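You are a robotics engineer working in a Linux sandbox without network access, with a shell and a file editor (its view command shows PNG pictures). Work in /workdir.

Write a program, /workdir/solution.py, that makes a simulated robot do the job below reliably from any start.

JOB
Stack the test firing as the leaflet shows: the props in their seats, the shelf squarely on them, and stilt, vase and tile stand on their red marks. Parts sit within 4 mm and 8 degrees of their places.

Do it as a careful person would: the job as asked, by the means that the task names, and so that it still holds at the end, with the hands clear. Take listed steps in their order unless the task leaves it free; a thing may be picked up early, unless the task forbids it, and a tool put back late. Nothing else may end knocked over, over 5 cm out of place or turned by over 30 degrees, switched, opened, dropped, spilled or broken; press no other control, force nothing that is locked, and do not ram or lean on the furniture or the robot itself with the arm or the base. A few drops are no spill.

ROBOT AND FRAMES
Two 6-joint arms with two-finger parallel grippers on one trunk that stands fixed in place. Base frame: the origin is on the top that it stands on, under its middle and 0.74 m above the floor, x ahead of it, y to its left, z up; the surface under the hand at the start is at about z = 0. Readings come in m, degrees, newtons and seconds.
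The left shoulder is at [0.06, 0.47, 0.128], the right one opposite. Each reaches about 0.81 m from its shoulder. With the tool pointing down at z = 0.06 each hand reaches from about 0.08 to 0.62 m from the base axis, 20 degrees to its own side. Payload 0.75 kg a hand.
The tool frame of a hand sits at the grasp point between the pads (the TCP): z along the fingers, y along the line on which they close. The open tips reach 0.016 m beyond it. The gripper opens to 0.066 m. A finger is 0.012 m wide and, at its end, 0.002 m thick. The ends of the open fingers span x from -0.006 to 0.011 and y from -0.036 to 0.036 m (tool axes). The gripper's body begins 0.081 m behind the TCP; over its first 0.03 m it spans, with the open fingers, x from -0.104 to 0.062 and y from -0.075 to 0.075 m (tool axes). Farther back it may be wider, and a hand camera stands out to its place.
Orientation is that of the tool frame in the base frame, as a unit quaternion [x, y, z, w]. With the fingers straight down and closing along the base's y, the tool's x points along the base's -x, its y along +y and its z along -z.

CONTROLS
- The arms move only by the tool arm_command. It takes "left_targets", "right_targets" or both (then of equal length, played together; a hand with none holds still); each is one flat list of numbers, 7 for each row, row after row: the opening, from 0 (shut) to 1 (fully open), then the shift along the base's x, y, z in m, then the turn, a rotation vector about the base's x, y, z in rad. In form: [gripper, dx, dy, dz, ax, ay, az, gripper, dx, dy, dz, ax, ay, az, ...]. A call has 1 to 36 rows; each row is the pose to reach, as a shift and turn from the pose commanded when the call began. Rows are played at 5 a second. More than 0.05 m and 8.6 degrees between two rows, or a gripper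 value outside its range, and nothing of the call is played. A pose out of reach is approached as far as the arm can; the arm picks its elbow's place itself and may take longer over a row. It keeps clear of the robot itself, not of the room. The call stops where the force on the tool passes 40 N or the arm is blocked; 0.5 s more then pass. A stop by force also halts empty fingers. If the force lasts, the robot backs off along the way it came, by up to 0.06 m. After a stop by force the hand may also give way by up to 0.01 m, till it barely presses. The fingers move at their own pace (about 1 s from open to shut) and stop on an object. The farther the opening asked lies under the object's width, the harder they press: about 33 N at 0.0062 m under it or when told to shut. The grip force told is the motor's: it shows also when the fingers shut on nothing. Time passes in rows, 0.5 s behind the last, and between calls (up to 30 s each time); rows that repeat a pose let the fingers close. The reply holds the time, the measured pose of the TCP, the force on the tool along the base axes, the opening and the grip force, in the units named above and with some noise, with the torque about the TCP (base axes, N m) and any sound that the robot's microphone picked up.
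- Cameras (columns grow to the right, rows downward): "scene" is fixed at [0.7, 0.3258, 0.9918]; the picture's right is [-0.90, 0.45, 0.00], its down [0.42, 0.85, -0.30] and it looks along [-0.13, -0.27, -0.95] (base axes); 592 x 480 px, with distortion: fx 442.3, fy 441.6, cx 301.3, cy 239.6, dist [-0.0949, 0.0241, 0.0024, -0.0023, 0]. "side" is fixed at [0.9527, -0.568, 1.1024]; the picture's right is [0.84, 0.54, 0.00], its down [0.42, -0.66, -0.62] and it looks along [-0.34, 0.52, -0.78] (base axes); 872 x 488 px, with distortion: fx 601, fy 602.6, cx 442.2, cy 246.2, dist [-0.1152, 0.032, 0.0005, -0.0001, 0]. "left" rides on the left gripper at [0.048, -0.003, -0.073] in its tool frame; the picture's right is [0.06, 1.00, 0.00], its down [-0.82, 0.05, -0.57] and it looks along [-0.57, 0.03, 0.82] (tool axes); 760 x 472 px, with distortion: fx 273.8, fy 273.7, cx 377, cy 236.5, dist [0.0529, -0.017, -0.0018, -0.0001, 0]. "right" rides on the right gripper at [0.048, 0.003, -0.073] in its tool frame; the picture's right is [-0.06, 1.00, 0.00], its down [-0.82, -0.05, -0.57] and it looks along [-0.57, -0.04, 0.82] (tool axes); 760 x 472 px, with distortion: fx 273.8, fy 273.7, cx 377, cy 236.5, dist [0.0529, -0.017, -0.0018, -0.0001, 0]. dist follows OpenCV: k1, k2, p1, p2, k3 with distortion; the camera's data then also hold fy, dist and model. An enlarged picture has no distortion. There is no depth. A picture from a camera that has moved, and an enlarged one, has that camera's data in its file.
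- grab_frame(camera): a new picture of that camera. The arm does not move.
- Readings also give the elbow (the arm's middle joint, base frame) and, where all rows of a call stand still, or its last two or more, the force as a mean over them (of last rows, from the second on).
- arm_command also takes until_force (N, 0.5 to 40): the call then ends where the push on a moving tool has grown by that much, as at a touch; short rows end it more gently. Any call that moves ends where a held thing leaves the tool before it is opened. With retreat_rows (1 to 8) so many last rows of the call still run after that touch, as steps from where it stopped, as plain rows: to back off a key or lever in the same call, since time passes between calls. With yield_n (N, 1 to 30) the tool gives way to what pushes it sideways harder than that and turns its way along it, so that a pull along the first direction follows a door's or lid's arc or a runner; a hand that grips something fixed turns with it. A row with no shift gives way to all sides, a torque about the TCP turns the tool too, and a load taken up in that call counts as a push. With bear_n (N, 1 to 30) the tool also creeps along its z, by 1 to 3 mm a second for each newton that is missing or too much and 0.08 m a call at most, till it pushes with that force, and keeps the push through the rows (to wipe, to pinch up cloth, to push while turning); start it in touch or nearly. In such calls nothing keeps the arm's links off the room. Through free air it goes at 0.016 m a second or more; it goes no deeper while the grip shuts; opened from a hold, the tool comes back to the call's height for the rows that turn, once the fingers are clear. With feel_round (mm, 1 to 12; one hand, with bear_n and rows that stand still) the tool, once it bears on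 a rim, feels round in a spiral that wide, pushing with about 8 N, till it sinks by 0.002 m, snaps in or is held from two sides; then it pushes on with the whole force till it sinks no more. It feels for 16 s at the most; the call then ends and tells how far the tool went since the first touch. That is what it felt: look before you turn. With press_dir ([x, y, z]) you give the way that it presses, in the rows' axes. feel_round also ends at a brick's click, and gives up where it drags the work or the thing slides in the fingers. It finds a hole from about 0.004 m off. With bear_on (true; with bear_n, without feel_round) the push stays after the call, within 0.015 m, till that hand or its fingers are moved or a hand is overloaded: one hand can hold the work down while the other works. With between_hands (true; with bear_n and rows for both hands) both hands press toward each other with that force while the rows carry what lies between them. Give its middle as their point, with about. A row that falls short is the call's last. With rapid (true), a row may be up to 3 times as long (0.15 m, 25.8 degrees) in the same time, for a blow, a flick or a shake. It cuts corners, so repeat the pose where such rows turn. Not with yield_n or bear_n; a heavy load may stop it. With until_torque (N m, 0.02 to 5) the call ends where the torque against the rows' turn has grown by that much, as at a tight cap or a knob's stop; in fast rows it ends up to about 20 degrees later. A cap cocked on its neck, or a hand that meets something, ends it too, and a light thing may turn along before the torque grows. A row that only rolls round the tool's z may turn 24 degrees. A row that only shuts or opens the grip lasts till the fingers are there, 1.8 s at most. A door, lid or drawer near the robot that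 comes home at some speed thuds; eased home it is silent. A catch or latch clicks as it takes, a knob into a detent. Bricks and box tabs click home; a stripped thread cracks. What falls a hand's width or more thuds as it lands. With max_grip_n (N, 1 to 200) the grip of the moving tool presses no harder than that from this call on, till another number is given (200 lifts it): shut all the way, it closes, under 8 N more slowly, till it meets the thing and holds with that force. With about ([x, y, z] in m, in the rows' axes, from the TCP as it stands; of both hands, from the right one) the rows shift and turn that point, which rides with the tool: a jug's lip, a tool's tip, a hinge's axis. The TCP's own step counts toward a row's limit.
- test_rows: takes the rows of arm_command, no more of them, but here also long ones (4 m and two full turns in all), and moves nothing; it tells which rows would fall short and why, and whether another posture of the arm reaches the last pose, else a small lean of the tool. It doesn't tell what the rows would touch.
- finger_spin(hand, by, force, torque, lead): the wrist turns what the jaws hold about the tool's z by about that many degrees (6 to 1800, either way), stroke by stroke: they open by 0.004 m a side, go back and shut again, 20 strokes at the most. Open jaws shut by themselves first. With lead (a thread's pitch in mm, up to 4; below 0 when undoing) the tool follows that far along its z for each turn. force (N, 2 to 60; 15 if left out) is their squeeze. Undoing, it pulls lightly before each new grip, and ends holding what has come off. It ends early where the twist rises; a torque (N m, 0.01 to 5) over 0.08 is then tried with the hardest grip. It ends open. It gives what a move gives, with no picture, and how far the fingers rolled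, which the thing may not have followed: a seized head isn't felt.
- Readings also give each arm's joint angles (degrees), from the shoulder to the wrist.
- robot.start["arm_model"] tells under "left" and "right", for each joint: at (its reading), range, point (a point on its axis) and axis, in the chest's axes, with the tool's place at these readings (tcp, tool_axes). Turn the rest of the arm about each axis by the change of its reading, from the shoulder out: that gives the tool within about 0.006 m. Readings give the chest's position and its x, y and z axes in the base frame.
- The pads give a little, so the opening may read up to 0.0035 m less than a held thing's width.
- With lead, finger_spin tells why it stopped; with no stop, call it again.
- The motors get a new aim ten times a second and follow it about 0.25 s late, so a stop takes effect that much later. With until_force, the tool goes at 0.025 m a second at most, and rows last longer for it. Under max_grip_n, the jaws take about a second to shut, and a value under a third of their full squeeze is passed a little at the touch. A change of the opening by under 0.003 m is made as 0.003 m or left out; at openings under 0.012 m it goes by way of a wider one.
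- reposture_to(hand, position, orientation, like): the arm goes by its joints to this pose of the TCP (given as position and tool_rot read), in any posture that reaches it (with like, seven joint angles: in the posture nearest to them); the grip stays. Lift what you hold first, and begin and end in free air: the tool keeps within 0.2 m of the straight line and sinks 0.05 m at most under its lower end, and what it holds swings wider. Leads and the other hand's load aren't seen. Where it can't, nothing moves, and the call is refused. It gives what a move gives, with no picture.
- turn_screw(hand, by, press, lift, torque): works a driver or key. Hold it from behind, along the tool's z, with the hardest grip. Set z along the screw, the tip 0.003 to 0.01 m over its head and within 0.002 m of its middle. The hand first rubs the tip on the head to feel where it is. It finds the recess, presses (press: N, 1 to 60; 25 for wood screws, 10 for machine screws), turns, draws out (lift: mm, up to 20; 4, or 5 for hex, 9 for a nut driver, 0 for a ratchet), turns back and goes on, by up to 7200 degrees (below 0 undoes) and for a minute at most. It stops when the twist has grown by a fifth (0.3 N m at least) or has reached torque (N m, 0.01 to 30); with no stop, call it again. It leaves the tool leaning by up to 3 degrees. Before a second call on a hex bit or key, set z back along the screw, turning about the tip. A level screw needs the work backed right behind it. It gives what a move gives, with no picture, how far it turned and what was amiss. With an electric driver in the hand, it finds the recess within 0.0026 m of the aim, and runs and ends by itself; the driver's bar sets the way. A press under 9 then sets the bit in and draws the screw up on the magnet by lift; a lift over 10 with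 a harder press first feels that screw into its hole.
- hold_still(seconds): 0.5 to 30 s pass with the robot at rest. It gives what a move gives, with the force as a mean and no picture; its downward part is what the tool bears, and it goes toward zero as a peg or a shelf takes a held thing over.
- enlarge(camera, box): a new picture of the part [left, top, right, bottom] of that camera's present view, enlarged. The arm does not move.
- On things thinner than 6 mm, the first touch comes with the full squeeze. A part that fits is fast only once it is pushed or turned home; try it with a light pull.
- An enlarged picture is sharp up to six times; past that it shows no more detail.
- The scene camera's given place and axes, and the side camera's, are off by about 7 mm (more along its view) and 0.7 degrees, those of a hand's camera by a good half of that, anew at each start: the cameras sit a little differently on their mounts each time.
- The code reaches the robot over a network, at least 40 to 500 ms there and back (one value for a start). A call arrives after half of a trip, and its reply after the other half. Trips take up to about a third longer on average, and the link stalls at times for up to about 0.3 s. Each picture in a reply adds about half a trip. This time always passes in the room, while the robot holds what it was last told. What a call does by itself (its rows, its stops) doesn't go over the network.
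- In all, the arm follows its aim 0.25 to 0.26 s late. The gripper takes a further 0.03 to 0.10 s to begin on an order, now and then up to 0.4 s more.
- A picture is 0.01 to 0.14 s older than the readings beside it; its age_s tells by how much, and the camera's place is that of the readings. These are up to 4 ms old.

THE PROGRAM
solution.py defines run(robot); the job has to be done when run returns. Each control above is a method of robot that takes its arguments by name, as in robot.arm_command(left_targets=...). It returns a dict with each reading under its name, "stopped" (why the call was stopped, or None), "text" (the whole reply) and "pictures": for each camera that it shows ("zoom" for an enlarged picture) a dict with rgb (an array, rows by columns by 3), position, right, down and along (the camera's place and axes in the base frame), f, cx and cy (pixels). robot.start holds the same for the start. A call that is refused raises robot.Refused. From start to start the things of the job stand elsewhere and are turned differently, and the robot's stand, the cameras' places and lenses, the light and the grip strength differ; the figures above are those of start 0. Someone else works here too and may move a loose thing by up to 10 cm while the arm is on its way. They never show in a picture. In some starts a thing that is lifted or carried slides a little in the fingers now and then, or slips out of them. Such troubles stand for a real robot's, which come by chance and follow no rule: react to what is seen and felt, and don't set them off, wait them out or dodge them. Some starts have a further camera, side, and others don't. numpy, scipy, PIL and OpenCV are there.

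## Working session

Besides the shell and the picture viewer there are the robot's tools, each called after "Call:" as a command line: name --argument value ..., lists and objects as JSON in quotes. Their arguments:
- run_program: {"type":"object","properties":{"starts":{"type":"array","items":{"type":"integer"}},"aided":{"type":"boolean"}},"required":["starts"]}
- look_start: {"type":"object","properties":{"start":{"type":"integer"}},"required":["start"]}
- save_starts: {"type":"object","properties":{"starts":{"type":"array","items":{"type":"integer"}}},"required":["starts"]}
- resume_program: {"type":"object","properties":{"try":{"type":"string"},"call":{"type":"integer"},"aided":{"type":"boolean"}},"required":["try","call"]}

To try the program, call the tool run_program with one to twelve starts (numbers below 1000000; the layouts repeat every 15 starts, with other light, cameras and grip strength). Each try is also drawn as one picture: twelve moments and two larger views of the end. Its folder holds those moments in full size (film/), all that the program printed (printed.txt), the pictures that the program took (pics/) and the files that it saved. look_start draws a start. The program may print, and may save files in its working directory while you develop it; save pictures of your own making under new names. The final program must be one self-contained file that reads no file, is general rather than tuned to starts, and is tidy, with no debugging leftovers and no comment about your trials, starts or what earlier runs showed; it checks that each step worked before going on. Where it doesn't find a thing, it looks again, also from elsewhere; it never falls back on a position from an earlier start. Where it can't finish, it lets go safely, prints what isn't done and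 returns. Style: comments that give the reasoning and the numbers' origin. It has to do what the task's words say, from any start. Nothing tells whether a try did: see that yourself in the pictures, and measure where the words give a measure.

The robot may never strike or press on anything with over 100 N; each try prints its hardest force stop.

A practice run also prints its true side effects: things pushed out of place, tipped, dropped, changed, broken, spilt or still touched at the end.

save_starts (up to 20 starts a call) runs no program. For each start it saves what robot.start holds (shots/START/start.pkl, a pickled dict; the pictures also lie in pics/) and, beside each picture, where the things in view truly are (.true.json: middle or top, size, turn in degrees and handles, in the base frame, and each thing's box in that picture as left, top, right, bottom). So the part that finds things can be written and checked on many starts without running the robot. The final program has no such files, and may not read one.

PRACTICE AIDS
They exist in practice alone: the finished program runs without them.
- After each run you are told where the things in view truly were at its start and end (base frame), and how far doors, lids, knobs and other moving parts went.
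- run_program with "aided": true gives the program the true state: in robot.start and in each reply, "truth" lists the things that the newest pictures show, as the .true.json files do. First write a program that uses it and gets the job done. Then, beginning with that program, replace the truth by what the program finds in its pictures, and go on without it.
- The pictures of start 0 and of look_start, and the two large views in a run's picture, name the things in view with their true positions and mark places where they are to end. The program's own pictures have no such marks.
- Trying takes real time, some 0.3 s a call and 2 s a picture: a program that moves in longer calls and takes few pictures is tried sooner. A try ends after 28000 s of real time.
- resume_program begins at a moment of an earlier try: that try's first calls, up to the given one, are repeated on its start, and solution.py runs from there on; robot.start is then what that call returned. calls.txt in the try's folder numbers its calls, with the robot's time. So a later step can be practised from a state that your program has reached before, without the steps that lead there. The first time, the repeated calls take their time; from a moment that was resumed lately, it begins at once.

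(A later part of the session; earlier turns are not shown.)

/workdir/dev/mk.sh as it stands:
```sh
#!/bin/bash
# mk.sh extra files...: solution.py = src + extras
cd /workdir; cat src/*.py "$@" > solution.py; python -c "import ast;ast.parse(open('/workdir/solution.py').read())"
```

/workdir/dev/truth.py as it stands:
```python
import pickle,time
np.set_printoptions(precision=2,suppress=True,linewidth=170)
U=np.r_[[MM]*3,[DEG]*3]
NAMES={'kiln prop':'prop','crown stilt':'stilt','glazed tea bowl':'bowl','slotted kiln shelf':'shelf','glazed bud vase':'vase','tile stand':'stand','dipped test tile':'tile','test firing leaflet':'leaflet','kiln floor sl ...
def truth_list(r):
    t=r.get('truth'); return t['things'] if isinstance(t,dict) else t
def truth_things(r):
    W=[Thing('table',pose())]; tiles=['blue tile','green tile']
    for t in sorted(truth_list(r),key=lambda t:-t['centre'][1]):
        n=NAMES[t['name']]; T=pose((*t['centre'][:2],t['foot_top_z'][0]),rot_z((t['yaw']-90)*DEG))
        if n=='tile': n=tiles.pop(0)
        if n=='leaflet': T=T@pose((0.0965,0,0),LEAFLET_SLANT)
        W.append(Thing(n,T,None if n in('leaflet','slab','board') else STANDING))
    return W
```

```bash
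cd /workdir; cat src/b_shapes.py; for s in 5 7 9; do echo == $s; grep -E "DROPPED|FOUND|TROUBLE" runs/036_start$s/trace.txt | grep -v "dev drop" | cut -c1-130 | tail -n 24; done
```

```text
# ---------------------------------------------------------------------------
# Shapes. Sizes are in mm, measured in enlarged pictures of the parts. Each
# shape has its origin in the middle of its foot.
# ---------------------------------------------------------------------------
# Typical RGB of each surface. Only its change across an edge and its tint against
# the rest of the picture are used, so the light and a colour cast matter little.
PAINTS = dict(
    table=(205, 170, 120), board=(108, 83, 61), wood=(190, 155, 100),
    slab=(222, 205, 162), slab_side=(165, 148, 115), band=(55, 48, 42),
    seat=(175, 155, 118), red=(135, 58, 36), wash=(228, 218, 200),
    clay=(205, 168, 116), clay_side=(174, 133, 85), hole=(60, 42, 28),
    stilt=(222, 210, 188), stilt_side=(175, 160, 135), pink=(198, 122, 119),
    pink_inside=(108, 49, 52), yellow=(210, 170, 62), brick=(165, 83, 44),
    slot=(60, 22, 13), green=(112, 152, 94), blue=(95, 112, 152),
    paper=(205, 198, 185), black=(25, 22, 20), room=(140, 130, 115))
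PAINT_NAMES = list(PAINTS)
MARK_WIDTH = 1.6 * MM


def circle(r, x=0, y=0, n=32):
    a = np.arange(n) * 2 * np.pi / n
    return np.c_[x + r * np.cos(a), y + r * np.sin(a)]


def oblong(half_x, half_y, x=0, y=0, cut=0):
    """An anticlockwise outline, with its corners cut off if asked."""
    if cut:
        half = [(half_x, half_y - cut), (half_x - cut, half_y),
                (cut - half_x, half_y), (-half_x, half_y - cut)]
    else:
        half = [(half_x, half_y), (-half_x, half_y)]
    return np.r_[np.array(half), -np.array(half)] + (x, y)


def at_height(outline, z):
    return np.c_[outline, np.full(len(outline), z)]


class Shape:
    """Painted triangles and red lines to see it by, and solids to keep clear of.

    `period` is the turn about the vertical after which it looks the same; a
    round shape has 0.
    """

    def __init__(self, period=360):
        self.period = period * DEG
        self.points, self.faces, self.paints, self.lifts = [], [], [], []
        self.marks, self.solids = np.zeros((0, 2, 3)), np.zeros((0, 7))

    def _add(self, points, faces, paints, lift=0.0):
        self.faces += list(np.add(faces, len(self.points)))
        self.points += list(points * MM)
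        self.paints += [PAINT_NAMES.index(paint) for paint in paints]
        self.lifts += [lift] * len(faces)
        return self

    def loft(self, rings, paints):
        """A body through (outline, z) rings. Paints run from the foot to the top,
        and a body that closes on itself has no top."""
        n = len(rings[0][0])
        fan = np.array([(0, i, i + 1) for i in range(1, n - 1)])
        band = np.array([face for i in range(n) for j in [(i + 1) % n]
                         for face in ((i, j, j + n), (i, j + n, i + n))])
        parts = [(band + k * n, paints[k]) for k in range(len(rings) - 1)]
        if len(paints) == len(rings):
            parts += [(fan[:, ::-1], paints[0]), (fan + (len(rings) - 1) * n, paints[-1])]
        return self._add(np.vstack([at_height(*ring) for ring in rings]),
                         np.vstack([faces for faces, _ in parts]),
                         [paint for faces, paint in parts for _ in faces])

    def lathe(self, profile, paints, x=0, y=0, n=32):
        return self.loft([(circle(r, x, y, n), z) for r, z in profile], paints)

    def block(self, half_x, half_y, low, high, side, top, x=0, y=0):
        outline = oblong(half_x, half_y, x, y)
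        self.solid(low, high, half_x, half_y, x=x, y=y)
        return self.loft([(outline, low), (outline, high)], [side, top])

    def opening(self, outline, z, paint):
        """A recess, drawn as a dark patch that shows through the top face."""
        fan = [(0, i, i + 1) for i in range(1, len(outline) - 1)]
        return self._add(at_height(outline, z), fan, [paint] * len(fan), lift=4.5 * MM)

    def mark(self, outline, z):
        line = at_height(outline, z) * MM
        self.marks = np.r_[self.marks, np.stack([line, np.roll(line, -1, 0)], 1)]
        return self

    def solid(self, low, high, half_x=0, half_y=0, r=0, x=0, y=0):
        """An upright box grown sideways by r; without the box, a cylinder."""
        row = np.array([[x, y, (low + high) / 2, half_x, half_y, (high - low) / 2, r]])
        self.solids = np.r_[self.solids, row * MM]
        return self

    def done(self):
        self.points, self.faces = np.array(self.points), np.array(self.faces)
        self.paints, self.lifts = np.array(self.paints), np.array(self.lifts)
        a, b, c = self.points[self.faces].transpose(1, 0, 2)
        self.normals = np.cross(b - a, c - a)
        sides = {}
        for k, face in enumerate(self.faces.tolist()):
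            for i, j in zip(face, face[1:] + face[:1]):
                sides.setdefault((min(i, j), max(i, j)), []).append(k)
        self.edges = np.array(list(sides))
        self.sides = np.array([(s[0], s[-1]) for s in sides.values()])
        self.low, self.high = self.points.min(0), self.points.max(0)
        self.middle = (self.low + self.high) / 2
        self.radius = norm(self.points - self.middle).max()
        return self

    def skin(self):
        """Points some 7 mm apart all over the surface, the corners among them."""
        points = [self.points]
        for corners in self.points[self.faces]:
            n = int(norm(corners - np.roll(corners, 1, 0)).max() / (5 * MM)) + 1
            i, j = np.triu_indices(n + 1)
            points.append(np.c_[i, j - i, n - j] / n @ corners)
        points = np.vstack(points)
        return points[np.unique(np.round(points / (7 * MM)), axis=0, return_index=True)[1]]


def board_shape():
    shape = Shape().block(138.8, 338.9, 0, 12, "table", "board")
    shape.block(12.8, 49.5, 12, 25.7, "wood", "wood", x=-85, y=-180)  # the tiles' rack
    for y in (180, 290):  # the shelf's rests
        shape.block(47.5, 6, 12, 42, "wood", "wood", x=-62.5, y=y)
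    return shape.done()


def slab_shape():
    outline = oblong(80.2, 100.1, cut=15)
    shape = Shape().loft([(outline, z) for z in (0, 5, 17.7, 30)],
                         ["slab_side", "band", "slab_side", "slab"])
    for x, y, _ in SEATS:
        shape.opening(circle(13.5, x, y), 30, "seat")
    return shape.mark(circle(24, *STILT_MARK[:2], n=48), 30).solid(0, 30, 62, 82, 18).done()


def shelf_shape():
    outline = oblong(62, 82)
    shape = Shape().loft([(outline, 0), (outline, 10)], ["clay", "wash"]).solid(0, 10, 13, 12)
    for side in (-1, 1):
        shape.opening(oblong(12.9, 12.9, 0, 25 * side, cut=1.5), 10, "hole")
        shape.solid(0, 10, 24.5, 82, x=37.5 * side).solid(0, 10, 13, 22, y=60 * side)
    shape.mark(circle(21, *VASE_MARK[:2], n=48), 10)
    return shape.mark(oblong(15, 40, *STAND_MARK[:2]), 10).done()


def stilt_shape():
    shape = Shape(120).lathe([(21, 0), (21, 9.3), (12, 9.3), (12, 0), (21, 0)],
                             ["stilt_side", "stilt", "stilt_side", "stilt_side"])
    for x, y in -circle(16, n=3):
        shape.lathe([(3.3, 9.3), (1.4, 14)], ["stilt_side", "stilt"], x, y, n=12)
    return shape.solid(0, 9.3, r=21.3).solid(9.3, 14, r=18).done()


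def stand_shape():
    shape = Shape(180).block(12.9, 37, 0, 18, "brick", "brick")
    for x, y, _ in SLOTS.values():
        shape.opening(oblong(3.95, 13.4, x, y), 17.3, "slot")
    return shape.done()


def tile_shape(glaze):
    outline = oblong(3.5, 13)
    shape = Shape(180).loft([(outline, z) for z in (0, 20.7, 50)], ["clay_side", glaze, glaze])
    return shape.solid(0, 50, 3.5, 13).done()


def finger_shape(side):
    """In tool axes, from the inner edge of the tip. The wedge has a bulge at its root."""
    sections = [(-81, -24, 19, 8, 27), (-58, -24, 26, 7.3, 27), (-44, -23, 25.5, 6, 27),
                (-39, -21.7, 18.8, 5.4, 26.5), (16, -1.8, 8.2, -0.1, 1.55)]
    rings = [(oblong((x1 - x0) / 2, (y1 - y0) / 2, (x1 + x0) / 2, side * (y1 + y0) / 2), z)
             for z, x0, x1, y0, y1 in sections]
    return Shape().loft(rings, ["black"] * 5).done()


# Where each part's foot belongs on the thing that bears it, as the leaflet shows.
STILT_MARK, BOWL_REST = (18, 0, 30), (0, 0, 14)
SEATS = [(-47, 0, 26), (42, -62, 26), (42, 62, 26)]
SHELF_REST = (0, 0, 90)
VASE_MARK, STAND_MARK = (-37, 0, 10), (40, 0, 10)
SLOTS = {"blue tile": (0, -18, 5), "green tile": (0, 18, 5)}
# The height of each top that a part may stand on, and the places on the board.
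TOPS = {"board": 12, "slab": 30, "shelf": 10, "table": 0}
SLAB_PLACE = np.array([-20, 0, 12])
RACK_SLOTS, SHELF_STORE = [(-85, -210, 17), (-85, -150, 17)], (-55, 235, 42)
# Shifts from its store that leave the shelf well borne by both rests.
SHELF_PLAY = list(itertools.product((0, -20, -40, 20), (0, -16, 16), [0]))

SHAPES = {
    "table": Shape().block(365, 700, -20, 0, "table", "table", x=265).done(),
    "board": board_shape(),
    "slab": slab_shape(),
    "shelf": shelf_shape(),
    "stilt": stilt_shape(),
    "stand": stand_shape(),
    "blue tile": tile_shape("blue"),
    "green tile": tile_shape("green"),
    "prop": Shape(0).lathe([(11.4, 0), (12.5, 1.1), (12.5, 62.9), (11.4, 64)],
                           ["clay_side"] * 2 + ["clay"] * 2)
                    .opening(circle(5, n=20), 64, "hole").solid(0, 64, r=12.8).done(),
    "bowl": Shape(0).lathe([(22.9, 0), (26, 4.2), (28.1, 13.7), (28.3, 25), (28.5, 36),
                            (25, 36), (25, 13), (18, 4)], ["pink"] * 5 + ["pink_inside"] * 3)
                    .solid(0, 36, r=28.5).done(),
    "vase": Shape(0).lathe([(17.6, 0), (23.9, 8.3), (26.3, 21.6), (23.4, 37.6), (12.2, 54.6),
                            (11, 62.9), (14, 70)], ["yellow"] * 7)
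                    .opening(circle(9, n=20), 70, "hole")
                    .solid(0, 38, r=26.3).solid(38, 48, r=22).solid(48, 70, r=15).done(),
    # The leaflet's sheet, in axes along its slant, from the middle of its foot edge.
    "leaflet": Shape().block(151.5, 210, -2, 0, "paper", "paper", x=-151.5).done(),
}
FINGERS = {side: finger_shape(side) for side in (-1, 1)}
LEAFLET_SLANT = rot_y(61 * DEG)
# The lean of the tall parts once they have fallen over. The vase lies on its shoulder.
FALLEN = {"prop": 90, "vase": 100, "blue tile": 90, "green tile": 90}


def fallen(name):
    """The pose of a part that lies with its middle over the origin."""
    shape, R = SHAPES[name], rot_y(FALLEN[name] * DEG)
    return pose((*-(R @ shape.middle)[:2], -(shape.points @ R[2]).min()), R)


class Thing:
    """A shape at a pose. Its doubt holds it near that pose in a fit; None fixes it."""

    def __init__(self, name, T, doubt=None, shape=None, rides=False):
        self.name, self.T, self.doubt, self.rides = name, T, doubt, rides
        self.shape = shape or SHAPES[name]
        # Of the last look: its edge points in view, and the share of them that matched.
        self.points, self.share = 0, 0.0

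    @property
    def in_sight(self):
        return self.points >= 20 and self.share >= 0.45

    @property
    def gone(self):
        return self.points >= 30 and self.share < 0.25

    @property
    def upright(self):
        return lean_of(self.T) < 45 * DEG

    @property
    def p(self):
        return self.T[:3, 3]

    @property
    def middle(self):
        return apply(self.T, self.shape.middle)

    def moved_to(self, T):
        return Thing(self.name, T, self.doubt, self.shape, self.rides)

    def distances(self, points):
        """How far each point lies outside the solids (below 0 inside)."""
        solids = self.shape.solids[:, None]
        beyond = np.abs(apply(inv(self.T), points) - solids[..., :3]) - solids[..., 3:6]
        x, y, z = beyond.transpose(2, 0, 1)
        aside = box_distance(x, y) - solids[..., 6]
        return box_distance(aside, z).min(0)


def box_distance(a, b):
    """The distance from a corner, given how far a point lies beyond its two sides."""
    return np.hypot(np.maximum(a, 0), np.maximum(b, 0)) + np.minimum(np.maximum(a, b), 0)


def clearance(points, radii, things, enough=30 * MM):
    """The least gap between some balls and the things, up to `enough`."""
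    radii = np.broadcast_to(radii, len(points))
    for thing in things:
        near = norm(points - thing.middle) - radii < thing.shape.radius + max(enough, 0)
        if near.any():
            enough = min(enough, (thing.distances(points[near]) - radii[near]).min())
    return enough


== 5
FOUND vase [([0.386, -0.199, 0.047], 0)]
TROUBLE the right arm cannot reach so far
DROPPED prop row 7 z 0.029 [0.54, -0.204, 0.063] y90.0 t0 [0.528, -0.143, 0.044] y90.0 t0 [0.54, -0.081, 0.044] y90.0 t0
FOUND prop [([0.54, -0.081, 0.044], 0), ([0.528, -0.143, 0.044], 0), ([0.54, -0.205, 0.044], 0)]
TROUBLE the right arm cannot reach so far
DROPPED blue tile row 7 z 0.037 [0.37, -0.06, 0.063] y89.0 t0 [0.369, -0.099, 0.039] y84.0 t90
FOUND blue tile [([0.371, -0.059, 0.042], 0)]
TROUBLE the right arm cannot reach so far
DROPPED prop row 5 z 0.034 [0.542, -0.204, 0.067] y90.0 t0 [0.528, -0.143, 0.044] y90.0 t0 [0.54, -0.081, 0.044] y90.0 t0
FOUND prop [([0.54, -0.081, 0.044], 0), ([0.528, -0.143, 0.044], 0), ([0.541, -0.205, 0.044], 0)]
TROUBLE the right arm cannot reach so far
DROPPED stand row 4 z 0.030 [0.456, -0.11, 0.041] y90.0 t0
FOUND stand [([0.458, -0.11, 0.021], 0)]
DROPPED bowl row 5 z 0.099 [0.54, 0.345, 0.03] y88.0 t0
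FOUND bowl [([0.54, 0.345, 0.03], 0)]
DROPPED stilt row 3 z 0.094 [0.539, 0.251, 0.019] y86.0 t0
FOUND stilt [([0.54, 0.251, 0.019], 0)]
DROPPED shelf row 2 z 0.100 [0.398, 0.326, 0.047] y90.0 t0
FOUND shelf [([0.399, 0.326, 0.047], 0)]
DROPPED vase row 5 z 0.099 [0.385, -0.2, 0.047] y90.0 t0
FOUND vase [([0.386, -0.199, 0.047], 0)]
TROUBLE the right arm cannot reach so far
DROPPED prop row 7 z 0.032 [0.541, -0.205, 0.053] y90.0 t1 [0.528, -0.143, 0.044] y90.0 t0 [0.54, -0.081, 0.044] y90.0 t0
FOUND prop [([0.54, -0.081, 0.044], 0), ([0.528, -0.143, 0.044], 0), ([0.541, -0.206, 0.044], 0)]
== 7
DROPPED green tile row 3 z 0.096 [0.37, -0.06, 0.042] y90.0 t0 [0.37, -0.126, 0.045] y90.0 t16
FOUND green tile []
DROPPED vase row 4 z 0.099 [0.383, -0.199, 0.047] y82.0 t0
FOUND vase [([0.386, -0.199, 0.047], 0)]
DROPPED prop row 5 z 0.100 [0.54, -0.203, 0.044] y101.0 t0 [0.528, -0.143, 0.044] y90.0 t0 [0.54, -0.081, 0.044] y90.0 t0
FOUND prop [([0.53, -0.142, 0.044], 0), ([0.542, -0.08, 0.044], 0), ([0.543, -0.201, 0.044], 0)]
TROUBLE the right arm cannot reach so far
DROPPED blue tile row 4 z 0.036 [0.37, -0.059, 0.062] y90.0 t0 [0.37, -0.125, 0.045] y90.0 t15
FOUND blue tile [([0.372, -0.06, 0.042], 0)]
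DROPPED prop row 7 z 0.103 [0.535, -0.19, 0.044] y85.0 t0 [0.528, -0.143, 0.044] y90.0 t0 [0.54, -0.081, 0.044] y90.0 t0
FOUND prop [([0.53, -0.142, 0.044], 0), ([0.542, -0.08, 0.044], 0), ([0.538, -0.188, 0.044], 0)]
TROUBLE the right arm cannot reach so far
DROPPED stand row 2 z 0.031 [0.456, -0.11, 0.041] y90.0 t0
FOUND stand [([0.46, -0.11, 0.021], 0)]
DROPPED bowl row 7 z 0.096 [0.536, 0.331, 0.03] y97.0 t0
FOUND bowl [([0.533, 0.332, 0.03], 0)]
DROPPED stilt row 2 z 0.096 [0.54, 0.249, 0.019] y97.0 t0
FOUND stilt [([0.538, 0.25, 0.019], 0)]
DROPPED shelf row 7 z 0.126 [0.412, 0.272, 0.047] y91.0 t0
FOUND shelf [([0.411, 0.272, 0.047], 0)]
DROPPED vase row 2 z 0.096 [0.383, -0.199, 0.047] y83.0 t0
FOUND vase [([0.386, -0.199, 0.047], 0)]
DROPPED prop row 4 z 0.097 [0.534, -0.191, 0.044] y86.0 t0 [0.528, -0.143, 0.044] y90.0 t0 [0.54, -0.081, 0.044] y90.0 t0
FOUND prop [([0.53, -0.142, 0.044], 0), ([0.542, -0.08, 0.044], 0), ([0.537, -0.189, 0.044], 0)]
== 9
FOUND vase [([0.384, -0.2, 0.047], 0)]
TROUBLE the right arm cannot reach so far
DROPPED prop row 7 z 0.029 [0.54, -0.206, 0.063] y90.0 t0 [0.528, -0.143, 0.044] y90.0 t0 [0.54, -0.081, 0.044] y90.0 t0
FOUND prop [([0.54, -0.081, 0.044], 0), ([0.527, -0.143, 0.044], 0), ([0.541, -0.204, 0.044], 0)]
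TROUBLE the right arm cannot reach so far
DROPPED blue tile row 7 z 0.039 [0.37, -0.06, 0.064] y90.0 t0 [0.37, -0.12, 0.042] y90.0 t0
FOUND blue tile [([0.369, -0.06, 0.042], 0)]
TROUBLE the right arm cannot reach so far
DROPPED prop row 2 z 0.031 [0.542, -0.206, 0.065] y91.0 t0 [0.528, -0.143, 0.044] y90.0 t0 [0.54, -0.081, 0.044] y90.0 t0
FOUND prop [([0.54, -0.081, 0.044], 0), ([0.527, -0.143, 0.044], 0), ([0.541, -0.205, 0.044], 0)]
TROUBLE the right arm cannot reach so far
DROPPED stand row 8 z 0.031 [0.456, -0.11, 0.042] y90.0 t0
FOUND stand [([0.457, -0.11, 0.021], 0)]
DROPPED bowl row 2 z 0.094 [0.539, 0.346, 0.03] y82.0 t0
FOUND bowl [([0.54, 0.344, 0.03], 0)]
DROPPED stilt row 7 z 0.099 [0.531, 0.24, 0.019] y90.0 t0
FOUND stilt [([0.532, 0.239, 0.019], 0)]
DROPPED shelf row 3 z 0.104 [0.397, 0.327, 0.047] y90.0 t0
FOUND shelf [([0.398, 0.326, 0.047], 0)]
DROPPED vase row 4 z 0.097 [0.384, -0.201, 0.047] y87.0 t0
FOUND vase [([0.384, -0.201, 0.047], 0)]
TROUBLE the right arm cannot reach so far
DROPPED prop row 4 z 0.030 [0.541, -0.206, 0.063] y91.0 t1 [0.528, -0.143, 0.044] y90.0 t0 [0.54, -0.081, 0.044] y90.0 t0
FOUND prop [([0.54, -0.081, 0.044], 0), ([0.527, -0.143, 0.044], 0), ([0.542, -0.206, 0.044], 0)]
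```

```bash
cd /workdir; cat src/d_arm.py src/e_hand.py; cat dev/droponly.py dev/drop.py
```

```text
# ---------------------------------------------------------------------------
# The arms. Link sizes and ranges are those of robot.start["arm_model"].
# ---------------------------------------------------------------------------
UPPER_ARM, FOREARM, HAND_LENGTH = np.hypot(0.3, 0.06), 0.3, 0.1998
ELBOW_BEND = np.arctan2(0.06, 0.3)
FULL_REACH = UPPER_ARM + FOREARM
FULL_OPENING = 66 * MM
# Elbow and wrist keep 16 and 18 degrees off their straight postures, where the robot
# would not take an aim as given. Plans stay in these limits, and moves within 6 degrees.
JOINT_LOW = np.array([-170, -100, 27.3, -130, 18, -168]) * DEG
JOINT_HIGH = np.array([170, 68, 170, 130, 122, 168]) * DEG
# Half the width of each joint's friction band, measured by slow reversals.
FRICTION = np.array([0.32, 0.68, 0.43, 0.09, 0.07, 0.23]) * DEG
# How far a joint ends from where this model expects it.
SCATTER = np.array([0.1, 0.15, 0.2, 0.15, 0.2, 0.17]) * DEG
# Sag of each joint for a metre of level lever to the elbow, wrist and hand.
SAG = np.array([[0, 0, 0], [0.8, 0.6, 1.0], [0, 0.6, 1.0],
                [0, 0, 5], [0, 0, 4], [0, 0, 0]]) * DEG
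HAND_WEIGHT_AT = np.array([-0.015, 0, -0.1])


class Arm:
    """Moves one arm so that its readings, not its aims, follow a path."""

    def __init__(self, robot, name):
        self.robot, self.name = robot, name
        self.side = 1 if name == "right" else -1
        self.shoulder = np.add(robot.start["chest position"],
                               robot.start["arm_model"][name]["point"][1])
        self.read(robot.start)
        self.opening = 1.0
        # For each joint: the sag beyond the model, and the friction band.
        self.give = np.c_[np.zeros(6), FRICTION]
        self.give_cov = np.array([np.diag([(0.2 * DEG) ** 2, (0.15 * f) ** 2]) for f in FRICTION])
        self.aimed = self.forward(self.resting_aim(self.q))

    def frames(self, q):
        """The tool's pose, and each joint's place and axis."""
        waist = rot_z(self.side * q[0])
        fore = waist @ rot_y(q[1] + q[2])
        rolled = fore @ rot_z(self.side * q[3])
        R = rolled @ rot_y(q[4]) @ rot_z(self.side * q[5])
        elbow = self.shoulder + UPPER_ARM * waist @ rot_y(q[1] + ELBOW_BEND)[:, 2]
        wrist = elbow + FOREARM * fore[:, 2]
        places = np.array([self.shoulder, self.shoulder, elbow, wrist, wrist, wrist])
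        axes = np.array([self.side * UP, waist[:, 1], waist[:, 1],
                         self.side * fore[:, 2], rolled[:, 1], self.side * R[:, 2]])
        return pose(wrist + HAND_LENGTH * R[:, 2], R), places, axes

    def forward(self, q):
        return self.frames(q)[0]

    def to_wrist(self, T):
        return T[:3, 3] - HAND_LENGTH * T[:3, 2] - self.shoulder

    def inverse(self, T):
        """The joints, elbow up, that come nearest to a pose."""
        x, y, z = self.to_wrist(T)
        span = min(np.sqrt(x * x + y * y + z * z), FULL_REACH - 1e-6)
        lift = np.arccos((UPPER_ARM ** 2 + span ** 2 - FOREARM ** 2) / (2 * UPPER_ARM * span))
        fold = np.arccos((span ** 2 - UPPER_ARM ** 2 - FOREARM ** 2) / (2 * UPPER_ARM * FOREARM))
        waist, upper = np.arctan2(y, x), np.arctan2(np.hypot(x, y), z) - lift
        M = (rot_z(waist) @ rot_y(upper + fold)).T @ T[:3, :3]
        return np.array([self.side * waist, upper - ELBOW_BEND, fold + ELBOW_BEND,
                         self.side * np.arctan2(M[1, 2], M[0, 2]), np.arccos(M[2, 2]),
                         self.side * np.arctan2(M[2, 1], -M[2, 0])])

    def read(self, reply):
        R = Rotation.from_quat(reply[self.name + "_tool_rot"]).as_matrix()
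        self.told = pose(reply[self.name + "_position"], R)
        self.width = reply[self.name + "_grip_width"]

    @property
    def q(self):
        return self.inverse(self.told)

    def sag(self, q):
        T, places, axes = self.frames(q)
        weights = np.array([places[2], places[3], apply(T, HAND_WEIGHT_AT)])
        moments = np.cross(weights - places[:, None], -UP)
        return ((moments * axes[:, None]).sum(2) * SAG).sum(1)

    def resting_aim(self, q):
        """The aim that holds the joints at q with no strain on their friction."""
        return q - self.sag(q) - self.give[:, 0]

    def play(self, aims):
        """Send tool poses as rows: 36 a call, each under 50 mm and 8.6 degrees."""
        steps = [(a, step_between(a, b)) for a, b in zip([self.aimed, *aims], aims)]
        aims = [nudged(a, step * (k + 1) / n) for a, step in steps
                for n in [int(max(norm(step[:3]) / (48 * MM), norm(step[3:]) / (8.4 * DEG))) + 1]
                for k in range(n)]
        for first in range(0, len(aims), 36):
            batch = aims[first:first + 36]
            rows = [[self.opening, *step_between(self.aimed, T)] for T in batch]
            try:
                reply = self.robot.arm_command(**{self.name + "_targets": np.ravel(rows).tolist()})
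            except self.robot.Refused as refusal:
                raise Trouble(f"the {self.name} arm refused a move: {refusal}") from refusal
            self.read(reply)
            self.aimed = batch[-1]
            if reply["stopped"]:
                self.settle_aim()
                raise Trouble(f"the {self.name} arm stopped: {reply['stopped']}")

    def follow(self, legs, free=True):
        """Follow legs of joint readings, one a row. `free` says that nothing is touched.

        A joint moves only once its aim leads by the friction band. Two more rows
        at the end let it catch up.
        """
        ends = np.array([leg[-1] for leg in legs])
        if np.maximum(JOINT_LOW - ends, ends - JOINT_HIGH).max() > 6 * DEG:
            raise Trouble(f"the {self.name} arm cannot reach so far")
        start, aims = self.q, []
        travel = np.abs(legs[-1][-1] - start).max()
        for leg in legs:
            lead, start = np.clip((leg[-1] - start) / SCATTER, -1, 1), leg[-1]
            aims += [self.forward(self.resting_aim(q) + lead * self.give[:, 1]) for q in leg]
        self.play(aims + [aims[-1]] * 2)
        if norm(self.told[:3, 3] - self.forward(start)[:3, 3]) > 18 * MM:
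            self.settle_aim()
            raise Trouble(f"something held the {self.name} arm back")
        # The miss at the end tells sag and friction, by a Kalman step for each joint.
        # One of over three deviations is more likely a touch, and counts as three.
        miss = self.q - start
        self.give_cov[:, 0, 0] += (0.04 * DEG + 0.003 * travel) ** 2
        for j in np.flatnonzero((np.abs(lead) > 0.9) & free):
            row = np.array([1, -lead[j]])
            spread = np.sqrt(row @ self.give_cov[j] @ row + SCATTER[j] ** 2)
            gain = self.give_cov[j] @ row / spread ** 2
            self.give[j] += gain * np.clip(miss[j], -3 * spread, 3 * spread)
            self.give_cov[j] -= np.outer(gain, row @ self.give_cov[j])

    def press(self, by):
        """Lower the aim from where it is, so that the joints keep their strain."""
        self.play([shifted(self.aimed, -by * UP)] * 3)

    def sink_till_touch(self):
        """Go straight down till the tool trails by more than friction accounts for."""
        top = self.told[2, 3]
        for drop in np.arange(4, 200, 4) * MM:
            self.press(4 * MM)
            if drop - (top - self.told[2, 3]) > 14 * MM:
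                return

    def set_fingers(self, width):
        """Open or shut to a width; five rows are the second that this takes."""
        self.opening = float(np.clip(width / FULL_OPENING, 0, 1))
        self.play([self.aimed] * 5)

    def settle_aim(self):
        """Make the aim known exactly, where the arm is: rows only tell its change."""
        self.aimed = self.forward(self.resting_aim(self.q))
        self.give_cov[:, 0, 0] += (0.2 * DEG) ** 2
        try:
            self.read(self.robot.reposture_to(
                hand=self.name, position=self.aimed[:3, 3].tolist(),
                orientation=Rotation.from_matrix(self.aimed[:3, :3]).as_quat().tolist()))
        except self.robot.Refused:
            self.give_cov[:, 0, 0] += (1 * DEG) ** 2


def eased(count):
    """Fractions of a move, row by row, that start and end gently."""
    return (1 - np.cos(np.pi * np.arange(1, count + 1) / count)) / 2


def hand_axes(heading, tilt):
    """Fingers closing level, tilted from straight down to point along heading."""
    return rot_z(heading) @ rot_y(np.pi - tilt)


# ---------------------------------------------------------------------------
# A hand: an arm that knows, from its camera, where its fingers truly are.
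# ---------------------------------------------------------------------------
# The readings' error is modelled as an offset in each joint, a slack in each
# that is forgotten as the posture changes, and a shift of the arm's base against
# the frame in which the scene camera placed the things.
OFFSET_DOUBT = np.array([2, 2, 2, 3, 3, 3]) * DEG
SLACK_DOUBT, SLACK_MEMORY, SLACK_FLOOR = 0.35 * DEG, 60 * DEG, 0.06 * DEG
BASE_DOUBT = np.array([15, 15, 3]) * MM
FIRST_DOUBT = np.diag(np.r_[OFFSET_DOUBT, [SLACK_DOUBT] * 6, BASE_DOUBT] ** 2)
# Balls round the gripper's body (x, y, z, radius in tool axes): the fingers'
# rail, the block behind it, the camera and the wrist.
BODY = np.array([(0, y, -88, 22) for y in range(-60, 61, 20)]
                + [(-90, 0, -84, 26), (-65, 0, -88, 26), (-40, 0, -100, 26)]
                + [(48, 0, -80, 16), (48, 0, -97, 16)]
                + [(0, 0, z, 38) for z in range(-120, -211, -30)]) * MM
# The links are bars of some 22 mm radius; the rest is for the doubt in their places.
LINK_RADIUS = 27 * MM
# The gaps kept on the way by the fingers and by the arm, and what will do at need.
ROOMS = np.array([(15, 15), (15, 8), (12, 2), (6, 0)]) * MM
# Someone may move a part unseen, so the fingers travel above the tallest one:
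# the vase on the board, 82 mm high.
SAFE_HEIGHT = 95 * MM
ROW_SHIFT, ROW_TURN = 30 * MM, 8 * DEG  # the most for a row, under the limits
# How far a thing may be from where it was: at rest, and gripped. If it slides, it
# stays in the plane of the pads, so that doubt is in tool axes.
STANDING, LYING = doubt(1.5, 0.05, 0.05, 1.5), doubt(1.5, 0.7, 2, 2)
IN_HAND = doubt(0.5, 0.5, 0.6, 0.6)
SLID = np.diag([4 * MM, 0.2 * MM, 4 * MM, 0.2 * DEG, 8 * DEG, 0.2 * DEG]) ** 2
PAD = np.array([3, 0, 11]) * MM  # the middle of the fingertips' pads, in tool axes


def size_of(step):
    """A step as one length. Height matters less, and a turn acts over 35 mm."""
    return max(norm(step[:2]), abs(step[2]) / 2, 35 * MM * norm(step[3:]))


class Hand(Arm):
    def __init__(self, robot, name, bench):
        super().__init__(robot, name)
        self.bench, self.held = bench, None
        # The held thing's pose in tool axes: as last seen, and as it was gripped.
        self.grasp = self.gripped = None
        self.grip_share = 0.0  # how well it matched then; a slide shows as a drop
        self.failures = collections.Counter()  # of each grip
        self.mount = inv(self.told) @ Picture(robot.start["pictures"][name]).told
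        self.mount_share = 0.0
        self.error, self.error_cov = np.zeros(15), FIRST_DOUBT.copy()
        # Parked ahead of its shoulder and a little outward, it hides nothing.
        self.home = self.inverse(pose(self.shoulder + (0.25, -0.08 * self.side, 0.11),
                                      hand_axes(0, 0)))

    def true_frames(self, q):
        T, places, axes = self.frames(q + self.error[:6] + self.error[6:12])
        return shifted(T, self.error[12:]), places + self.error[12:], axes

    @property
    def tool(self):
        return self.true_frames(self.q)[0]

    def joints_for(self, T):
        return self.inverse(shifted(T, -self.error[12:])) - self.error[:6] - self.error[6:12]

    def span(self, T):
        return norm(self.to_wrist(T) - self.error[12:])

    def fingers(self, tool):
        return [Thing("finger", tool @ pose((0, side * self.width / 2, 0)), None, shape, True)
                for side, shape in FINGERS.items()]

    def hold(self, thing):
        """Take note that the thing rides with the hand from now on; None ends that."""
        if self.held:
            self.held.rides = False
        self.held = thing
        if thing:
            thing.rides, thing.doubt = True, IN_HAND
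            self.grasp = self.gripped = inv(self.tool) @ thing.T
            self.grip_share = thing.share
        # A change of load bends the arm anew.
        self.give_cov[:, 0, 0] += (0.25 * DEG) ** 2
        self.error_cov[6:12, 6:12] += np.eye(6) * (0.15 * DEG) ** 2

    def follow(self, legs, free=True):
        before = self.q
        try:
            super().follow(legs, free)
        finally:
            kept = np.exp(-norm(self.q - before) / SLACK_MEMORY)
            scale = np.r_[np.ones(6), np.full(6, kept), np.ones(3)]
            self.error *= scale
            self.error_cov *= np.outer(scale, scale)
            self.error_cov[6:12, 6:12] += np.eye(6) * (
                (1 - kept ** 2) * SLACK_DOUBT ** 2 + SLACK_FLOOR ** 2)
            if self.held:
                self.held.T = self.tool @ self.grasp

    # -- Looking ------------------------------------------------------------
    def find_mount(self):
        """Find the camera's true place on the hand, from the open fingertips."""
        zoom = self.robot.enlarge(camera=self.name, box=[230, 130, 530, 316])
        picture, fingers = Picture(zoom["pictures"]["zoom"]), self.fingers(pose())
        for finger in fingers:
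            finger.rides = False
        view = View(picture, self.mount, doubt(4, 4, 0.4, 0.4))
        fits = [Fit([view], fingers, fingers, (50, 35, 25) + FAR[:-2],
                    np.r_[aside, 0, 0, 0, 0])
                for aside in [(0, 0), *circle(5 * MM, n=4)]]
        fit = max(fits, key=lambda fit: fit.share)
        if fit.share > max(self.mount_share, POOR_MATCH):
            self.mount, self.mount_share = fit.camera, fit.share

    def look(self, sought=None, from_above=False):
        """Take a picture, and correct the hand's pose and the things' by it.

        The held thing and the sought one are also looked for farther off. The
        hand's camera tells distances poorly, which a view from above makes up for.
        """
        picture = Picture(self.robot.grab_frame(camera=self.name)["pictures"][self.name])
        tool, places, axes = self.true_frames(self.q)
        camera = tool @ self.mount
        J = np.c_[np.cross(axes, camera[:3, 3] - places), axes].T
        J = np.c_[J, J, np.eye(6, 3)]
        view = View(picture, camera, J @ self.error_cov @ J.T)
        # Setting out from the pose as gripped keeps one wrong fit from lasting.
        if self.held:
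            self.held.T = tool @ self.gripped
        things, watched = self.bench.things + self.fingers(tool), self.bench.watched

        def fitted(views, reaches, first):
            fit = Fit(views, things, watched, reaches, first, NEAR[2] if views[1:] else NEAR[0])
            if not (self.held and self.seek_slide(fit)):
                return fit
            self.held.T = camera @ inv(fit.camera) @ fit.seen[self.held].T
            return Fit(views, things, watched, NEAR, step_between(camera, fit.camera), NEAR[2])

        found = best_camera(view, things, watched)
        if found.share < GOOD_MATCH:
            # An earlier picture may have misled the hand, which then is too sure of itself.
            wider = self.error_cov + FIRST_DOUBT / 4
            anew = best_camera(view._replace(cov=J @ wider @ J.T), things, watched)
            if anew.share > found.share + 0.08:
                self.error_cov, view, found = wider, anew.views[0], anew
        fit = fitted([view], NEAR, step_between(camera, found.camera))
        if fit.share < POOR_MATCH:
            raise Trouble(f"the {self.name} camera does not show what was expected")
        if from_above:
            above = self.bench.close_view(self.held.middle)._replace(balls=self.balls(self.q))
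            both = fitted([view, above], FAR[1:], step_between(camera, fit.camera))
            points, share = both.match(self.held, 1)
            if points >= 20 and share >= CLEAR_MATCH and both.share > fit.share - 0.1:
                fit = both
        gain = self.error_cov @ J.T @ np.linalg.inv(view.cov)
        self.error += gain @ step_between(camera, fit.camera)
        self.error_cov -= gain @ (view.cov - fit.camera_cov) @ gain.T
        if sought and fit.seen[sought].share < GOOD_MATCH:
            aside = [np.r_[way, 0, 0, 0, 0] for way in [(0, 0), *circle(5 * MM, n=4)]]
            fit.seek(sought, aside, 16 * sought.doubt)
        for thing in watched:
            twin = fit.seen[thing]
            thing.points, thing.share = twin.points, twin.share
            if thing.in_sight and not self.bench.covered(thing):
                thing.T = twin.T
        if self.held:
            if self.held.in_sight:
                self.grasp = self.mount @ inv(fit.camera) @ self.held.T
            self.held.T = self.tool @ self.grasp
        return fit

    def seek_slide(self, fit):
        """Try the held thing's last pose, and new ones if it matches far worse than it did."""
        before, tool = fit.seen[self.held], fit.camera @ inv(self.mount)
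        axes = block_diag(tool[:3, :3], tool[:3, :3])
        last = step_between(before.T, tool @ self.grasp)
        if size_of(last) > 1.5 * MM:
            fit.seek(self.held, [last], axes @ SLID @ axes.T, 0.02)
        points, share = fit.match(self.held, -1)
        if fit.seen[self.held].share < self.grip_share - 0.15 or points >= 20 and share < CLEAR_MATCH:
            lever = fit.seen[self.held].p - apply(tool, PAD)
            steps = [np.r_[np.cross(swing, lever), swing]
                     for swing in np.outer([0, -8 * DEG, 8 * DEG], tool[:3, 1])]
            steps += [axes @ (x, 0, z, 0, 0, 0) for x, z in circle(5 * MM, n=4)]
            fit.seek(self.held, steps, axes @ SLID @ axes.T)
        return fit.seen[self.held] is not before

    # -- Moving -------------------------------------------------------------
    def balls(self, q):
        """Balls (x, y, z, radius) that cover the arm, but for its fingers."""
        T, (shoulder, _, elbow, wrist, _, _), axes = self.true_frames(q)
        # The upper arm runs straight for most of its length, then bends to the elbow.
        bar = turn(-ELBOW_BEND * axes[1]) @ (elbow - shoulder)
        links = np.r_[np.linspace(shoulder, shoulder + bar, 24), np.linspace(elbow, wrist, 16)]
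        return np.c_[np.r_[apply(T, BODY[:, :3]), links],
                     np.r_[BODY[:, 3], np.full(len(links), LINK_RADIUS)]]

    def gaps(self, q, width, things, load=None):
        """The least gaps to the things: of the fingers with a (shape, grasp) load,
        and of the rest of the arm."""
        fine = [shape.skin + (0, side * width / 2, 0) for side, shape in FINGERS.items()]
        fine = np.vstack(fine + ([apply(load[1], load[0].skin)] if load else []))
        balls = self.balls(q)
        return np.array([clearance(apply(self.true_frames(q)[0], fine), 0, things),
                         clearance(balls[:, :3], balls[:, 3], things)])

    def slide(self, T, pace=8 * MM, free=True):
        """Go straight to a pose nearby. Four rows or more end truest."""
        start, step = self.tool, step_between(self.tool, T)
        count = max(int(1.6 * max(norm(step[:3]) / pace, norm(step[3:]) / (3 * DEG))) + 2, 4)
        self.follow([[self.joints_for(nudged(start, step * f)) for f in eased(count)]], free)

    def raised(self, q, lift):
        """The joints that hold the tool higher up, drawn in where the reach ends."""
        T = shifted(self.true_frames(q)[0], lift * UP)
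        way = self.to_wrist(T)
        level = np.sqrt(max(max(self.span(self.true_frames(q)[0]), 0.58) ** 2 - way[2] ** 2, 0.04))
        return self.joints_for(shifted(T, way * (1, 1, 0) * min(level / norm(way[:2]) - 1, 0)))

    def leg(self, a, b):
        """Rows of joint readings from a to b."""
        poses = [self.forward(q) for q in np.linspace(a, b, 7)]
        steps = np.array([step_between(*pair) for pair in zip(poses, poses[1:])])
        rows = 6 * max(norm(steps[:, :3]).max() / ROW_SHIFT, norm(steps[:, 3:]).max() / ROW_TURN)
        return [a + (b - a) * f for f in eased(int(1.7 * rows) + 2)] if rows > 0.03 else [b]

    def safe_lift(self, q):
        """How far the hand has to rise from a posture to pass over the board's parts."""
        points = np.r_[[(0, 0, 16 * MM)], BODY[:, :3]]
        if self.held:
            points = np.r_[points, apply(self.grasp, self.held.shape.points)]
        return max(SAFE_HEIGHT - apply(self.true_frames(q)[0], points)[:, 2].min(), 0)

    def ways(self, q):
        """Postures to pass on the way to q: at a safe height, at others, then detours."""
        safe = np.array([self.safe_lift(self.q), self.safe_lift(q)])
        lifts = np.array(list(itertools.product([0, 30, 60, 100, 150], repeat=2))) * MM
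        for first, last in [safe, *sorted(lifts, key=lambda pair: np.maximum(
                pair - safe, 5 * (safe - pair)).sum())]:
            yield [self.raised(self.q, first), self.raised(q, last)]
        chance = np.random.default_rng(0)
        for _ in range(40):
            a, b = (self.raised(end, chance.uniform(0, 80 * MM)) for end in (self.q, q))
            via = self.raised(a + (b - a) * chance.uniform(0, 1, 6), chance.uniform(0, 120 * MM))
            yield [a, via, b]

    def travel(self, q):
        """Go to a posture by the first way that keeps clear of everything."""
        things = [thing for thing in self.bench.things if thing is not self.held]
        load = self.held and (self.held.shape, self.grasp)
        ends = [(self.forward(end)[:3, 3], self.gaps(end, self.width, things, load))
                for end in (self.q, q)]

        def clear(row, room):
            # Near its ends, a way cannot have much more room than they have.
            near = [gaps - 2 * MM + 0.15 * norm(self.forward(row)[:3, 3] - p) for p, gaps in ends]
            return (self.gaps(row, self.width, things, load) >= np.min([room, *near], 0)).all()

        for room, way in itertools.product(ROOMS, self.ways(q)):
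            pairs = list(zip([self.q, *way], [*way, q]))
            if all(clear(row, room) for a, b in pairs
                   for row in np.linspace(a, b, 2 * len(self.leg(a, b)))):
                return self.follow([self.leg(a, b) for a, b in pairs if norm(b - a) > 1e-3] or [[q]])
        raise Trouble(f"the {self.name} arm finds no clear way")

    def close_in(self, T, within, point=pose(), pace=8 * MM):
        """Slide to a pose, again and again till a point of the tool is near enough.

        Every move ends some 0.7 mm off at random, which the readings show.
        """
        for _ in range(5):
            if size_of(step_between(self.tool @ point, T @ point)) < within:
                return
            self.slide(T, pace)


def best_camera(view, things, watched):
    """Fit the camera to the standing things: from its expected pose, then from likely others.

    Where the pose is in doubt by millimetres, some edges may match their neighbours'.
    So the search then goes on till nearly all of them match.
    """
    standing = [thing for thing in watched if not thing.rides]
    enough = SURE_MATCH + 0.05 if np.trace(view.cov[:3, :3]) > (10 * MM) ** 2 else GOOD_MATCH
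    fit = Fit([view], things, standing, NEAR, loose_within=0)
    chance = np.random.default_rng(0)
    for count in (1, 12, 40):
        if fit.share >= enough:
            break
        guesses = [view.camera] + [nudged(view.camera, step) for step in
                                   chance.multivariate_normal(np.zeros(6), view.cov, count - 1)]
        found = [(score, swung(view.picture, guess, shift)) for guess in guesses
                 for score, shift in Edges(view, guess, things, standing, 12)
                 .best_shifts(guess, 90, 3)]
        found.sort(key=lambda pair: -pair[0])
        fits = [Fit([view], things, standing, FAR, step_between(view.camera, first), 0)
                for _, first in found[:4]]
        fit = max([fit, *fits], key=lambda fit: fit.share)
    return fit


def _only(job):
    rng=np.random.default_rng(int(abs(job.bench.robot.start['left_position'][0])*1e5)); b=job.bench
    job.take_stock()
    for name in ['green tile','vase','prop','blue tile','prop','stand','bowl','stilt','shelf','vase','prop']:
        try:
            parts=[p for p in b.named(name) if p.upright]
            trips=[best_trip(job.hands,p,p.T,p.T,b.besides(p)) for p in parts]
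            trip=min(trips,key=lambda t:t.cost,default=None)
            if not trip or not trip.hand: say('SKIP',name); continue
            DROP[name]=[int(rng.integers(2,9))]; c=Carry(trip,False); FOCUS[0]=trip.thing; h=trip.hand
            try:
                c.take(); way=b.named('slab')[0].p-h.tool[:3,3]; way[2]=0
                h.travel(h.raised(h.joints_for(shifted(h.tool,way*0.5)),0.07))
            except Trouble: c.give_back()
            job.take_stock()
            say('FOUND',name,[((p.middle-b.named('slab')[0].p+(0.435,0.09,0.012)).round(3).tolist(),round(lean_of(p.T)/DEG)) for p in b.named(name)])
        except Trouble: pass
Job.run=_only
# development only: let parts go during their first travel
DROP={}   # name -> row
_travel=Hand.travel
def travel(h,q):
    if not (h.held and DROP.get(h.held.name)): return _travel(h,q)
    row=DROP[h.held.name].pop(0); spy=h.robot; real=spy.__getattr__('arm_command'); name=h.held.name; w=h.width
    def cmd(**kw):
        (key,v),=kw.items(); v=np.reshape(v,(-1,7))[:row+3].copy(); v[row:,0]=min((w+0.012)/0.066,1); r=real(**{key:v.ravel().tolist()})
        return {**r,'stopped':'dev drop'}
    spy.arm_command=cmd
    try: _travel(h,q)
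    except Trouble:
        del spy.__dict__['arm_command']; z=h.held.p[2]; h.play([h.aimed]*8); spy.grab_frame(camera='scene')
        ts=[t for t in spy.truth if NAMES[t['name']]==name.split()[-1]]
        say(f"DROPPED {name} row {row} z {z:.3f} "+' '.join(f"{np.array(t['centre']).round(3).tolist()} y{t['yaw']} t{t['tilt']}" for t in ts)); raise
Hand.travel=travel
```

```bash
cd /workdir; dev/mk.sh dev/truth.py dev/trace.py; wc -l solution.py
```

```text
2101 solution.py
```

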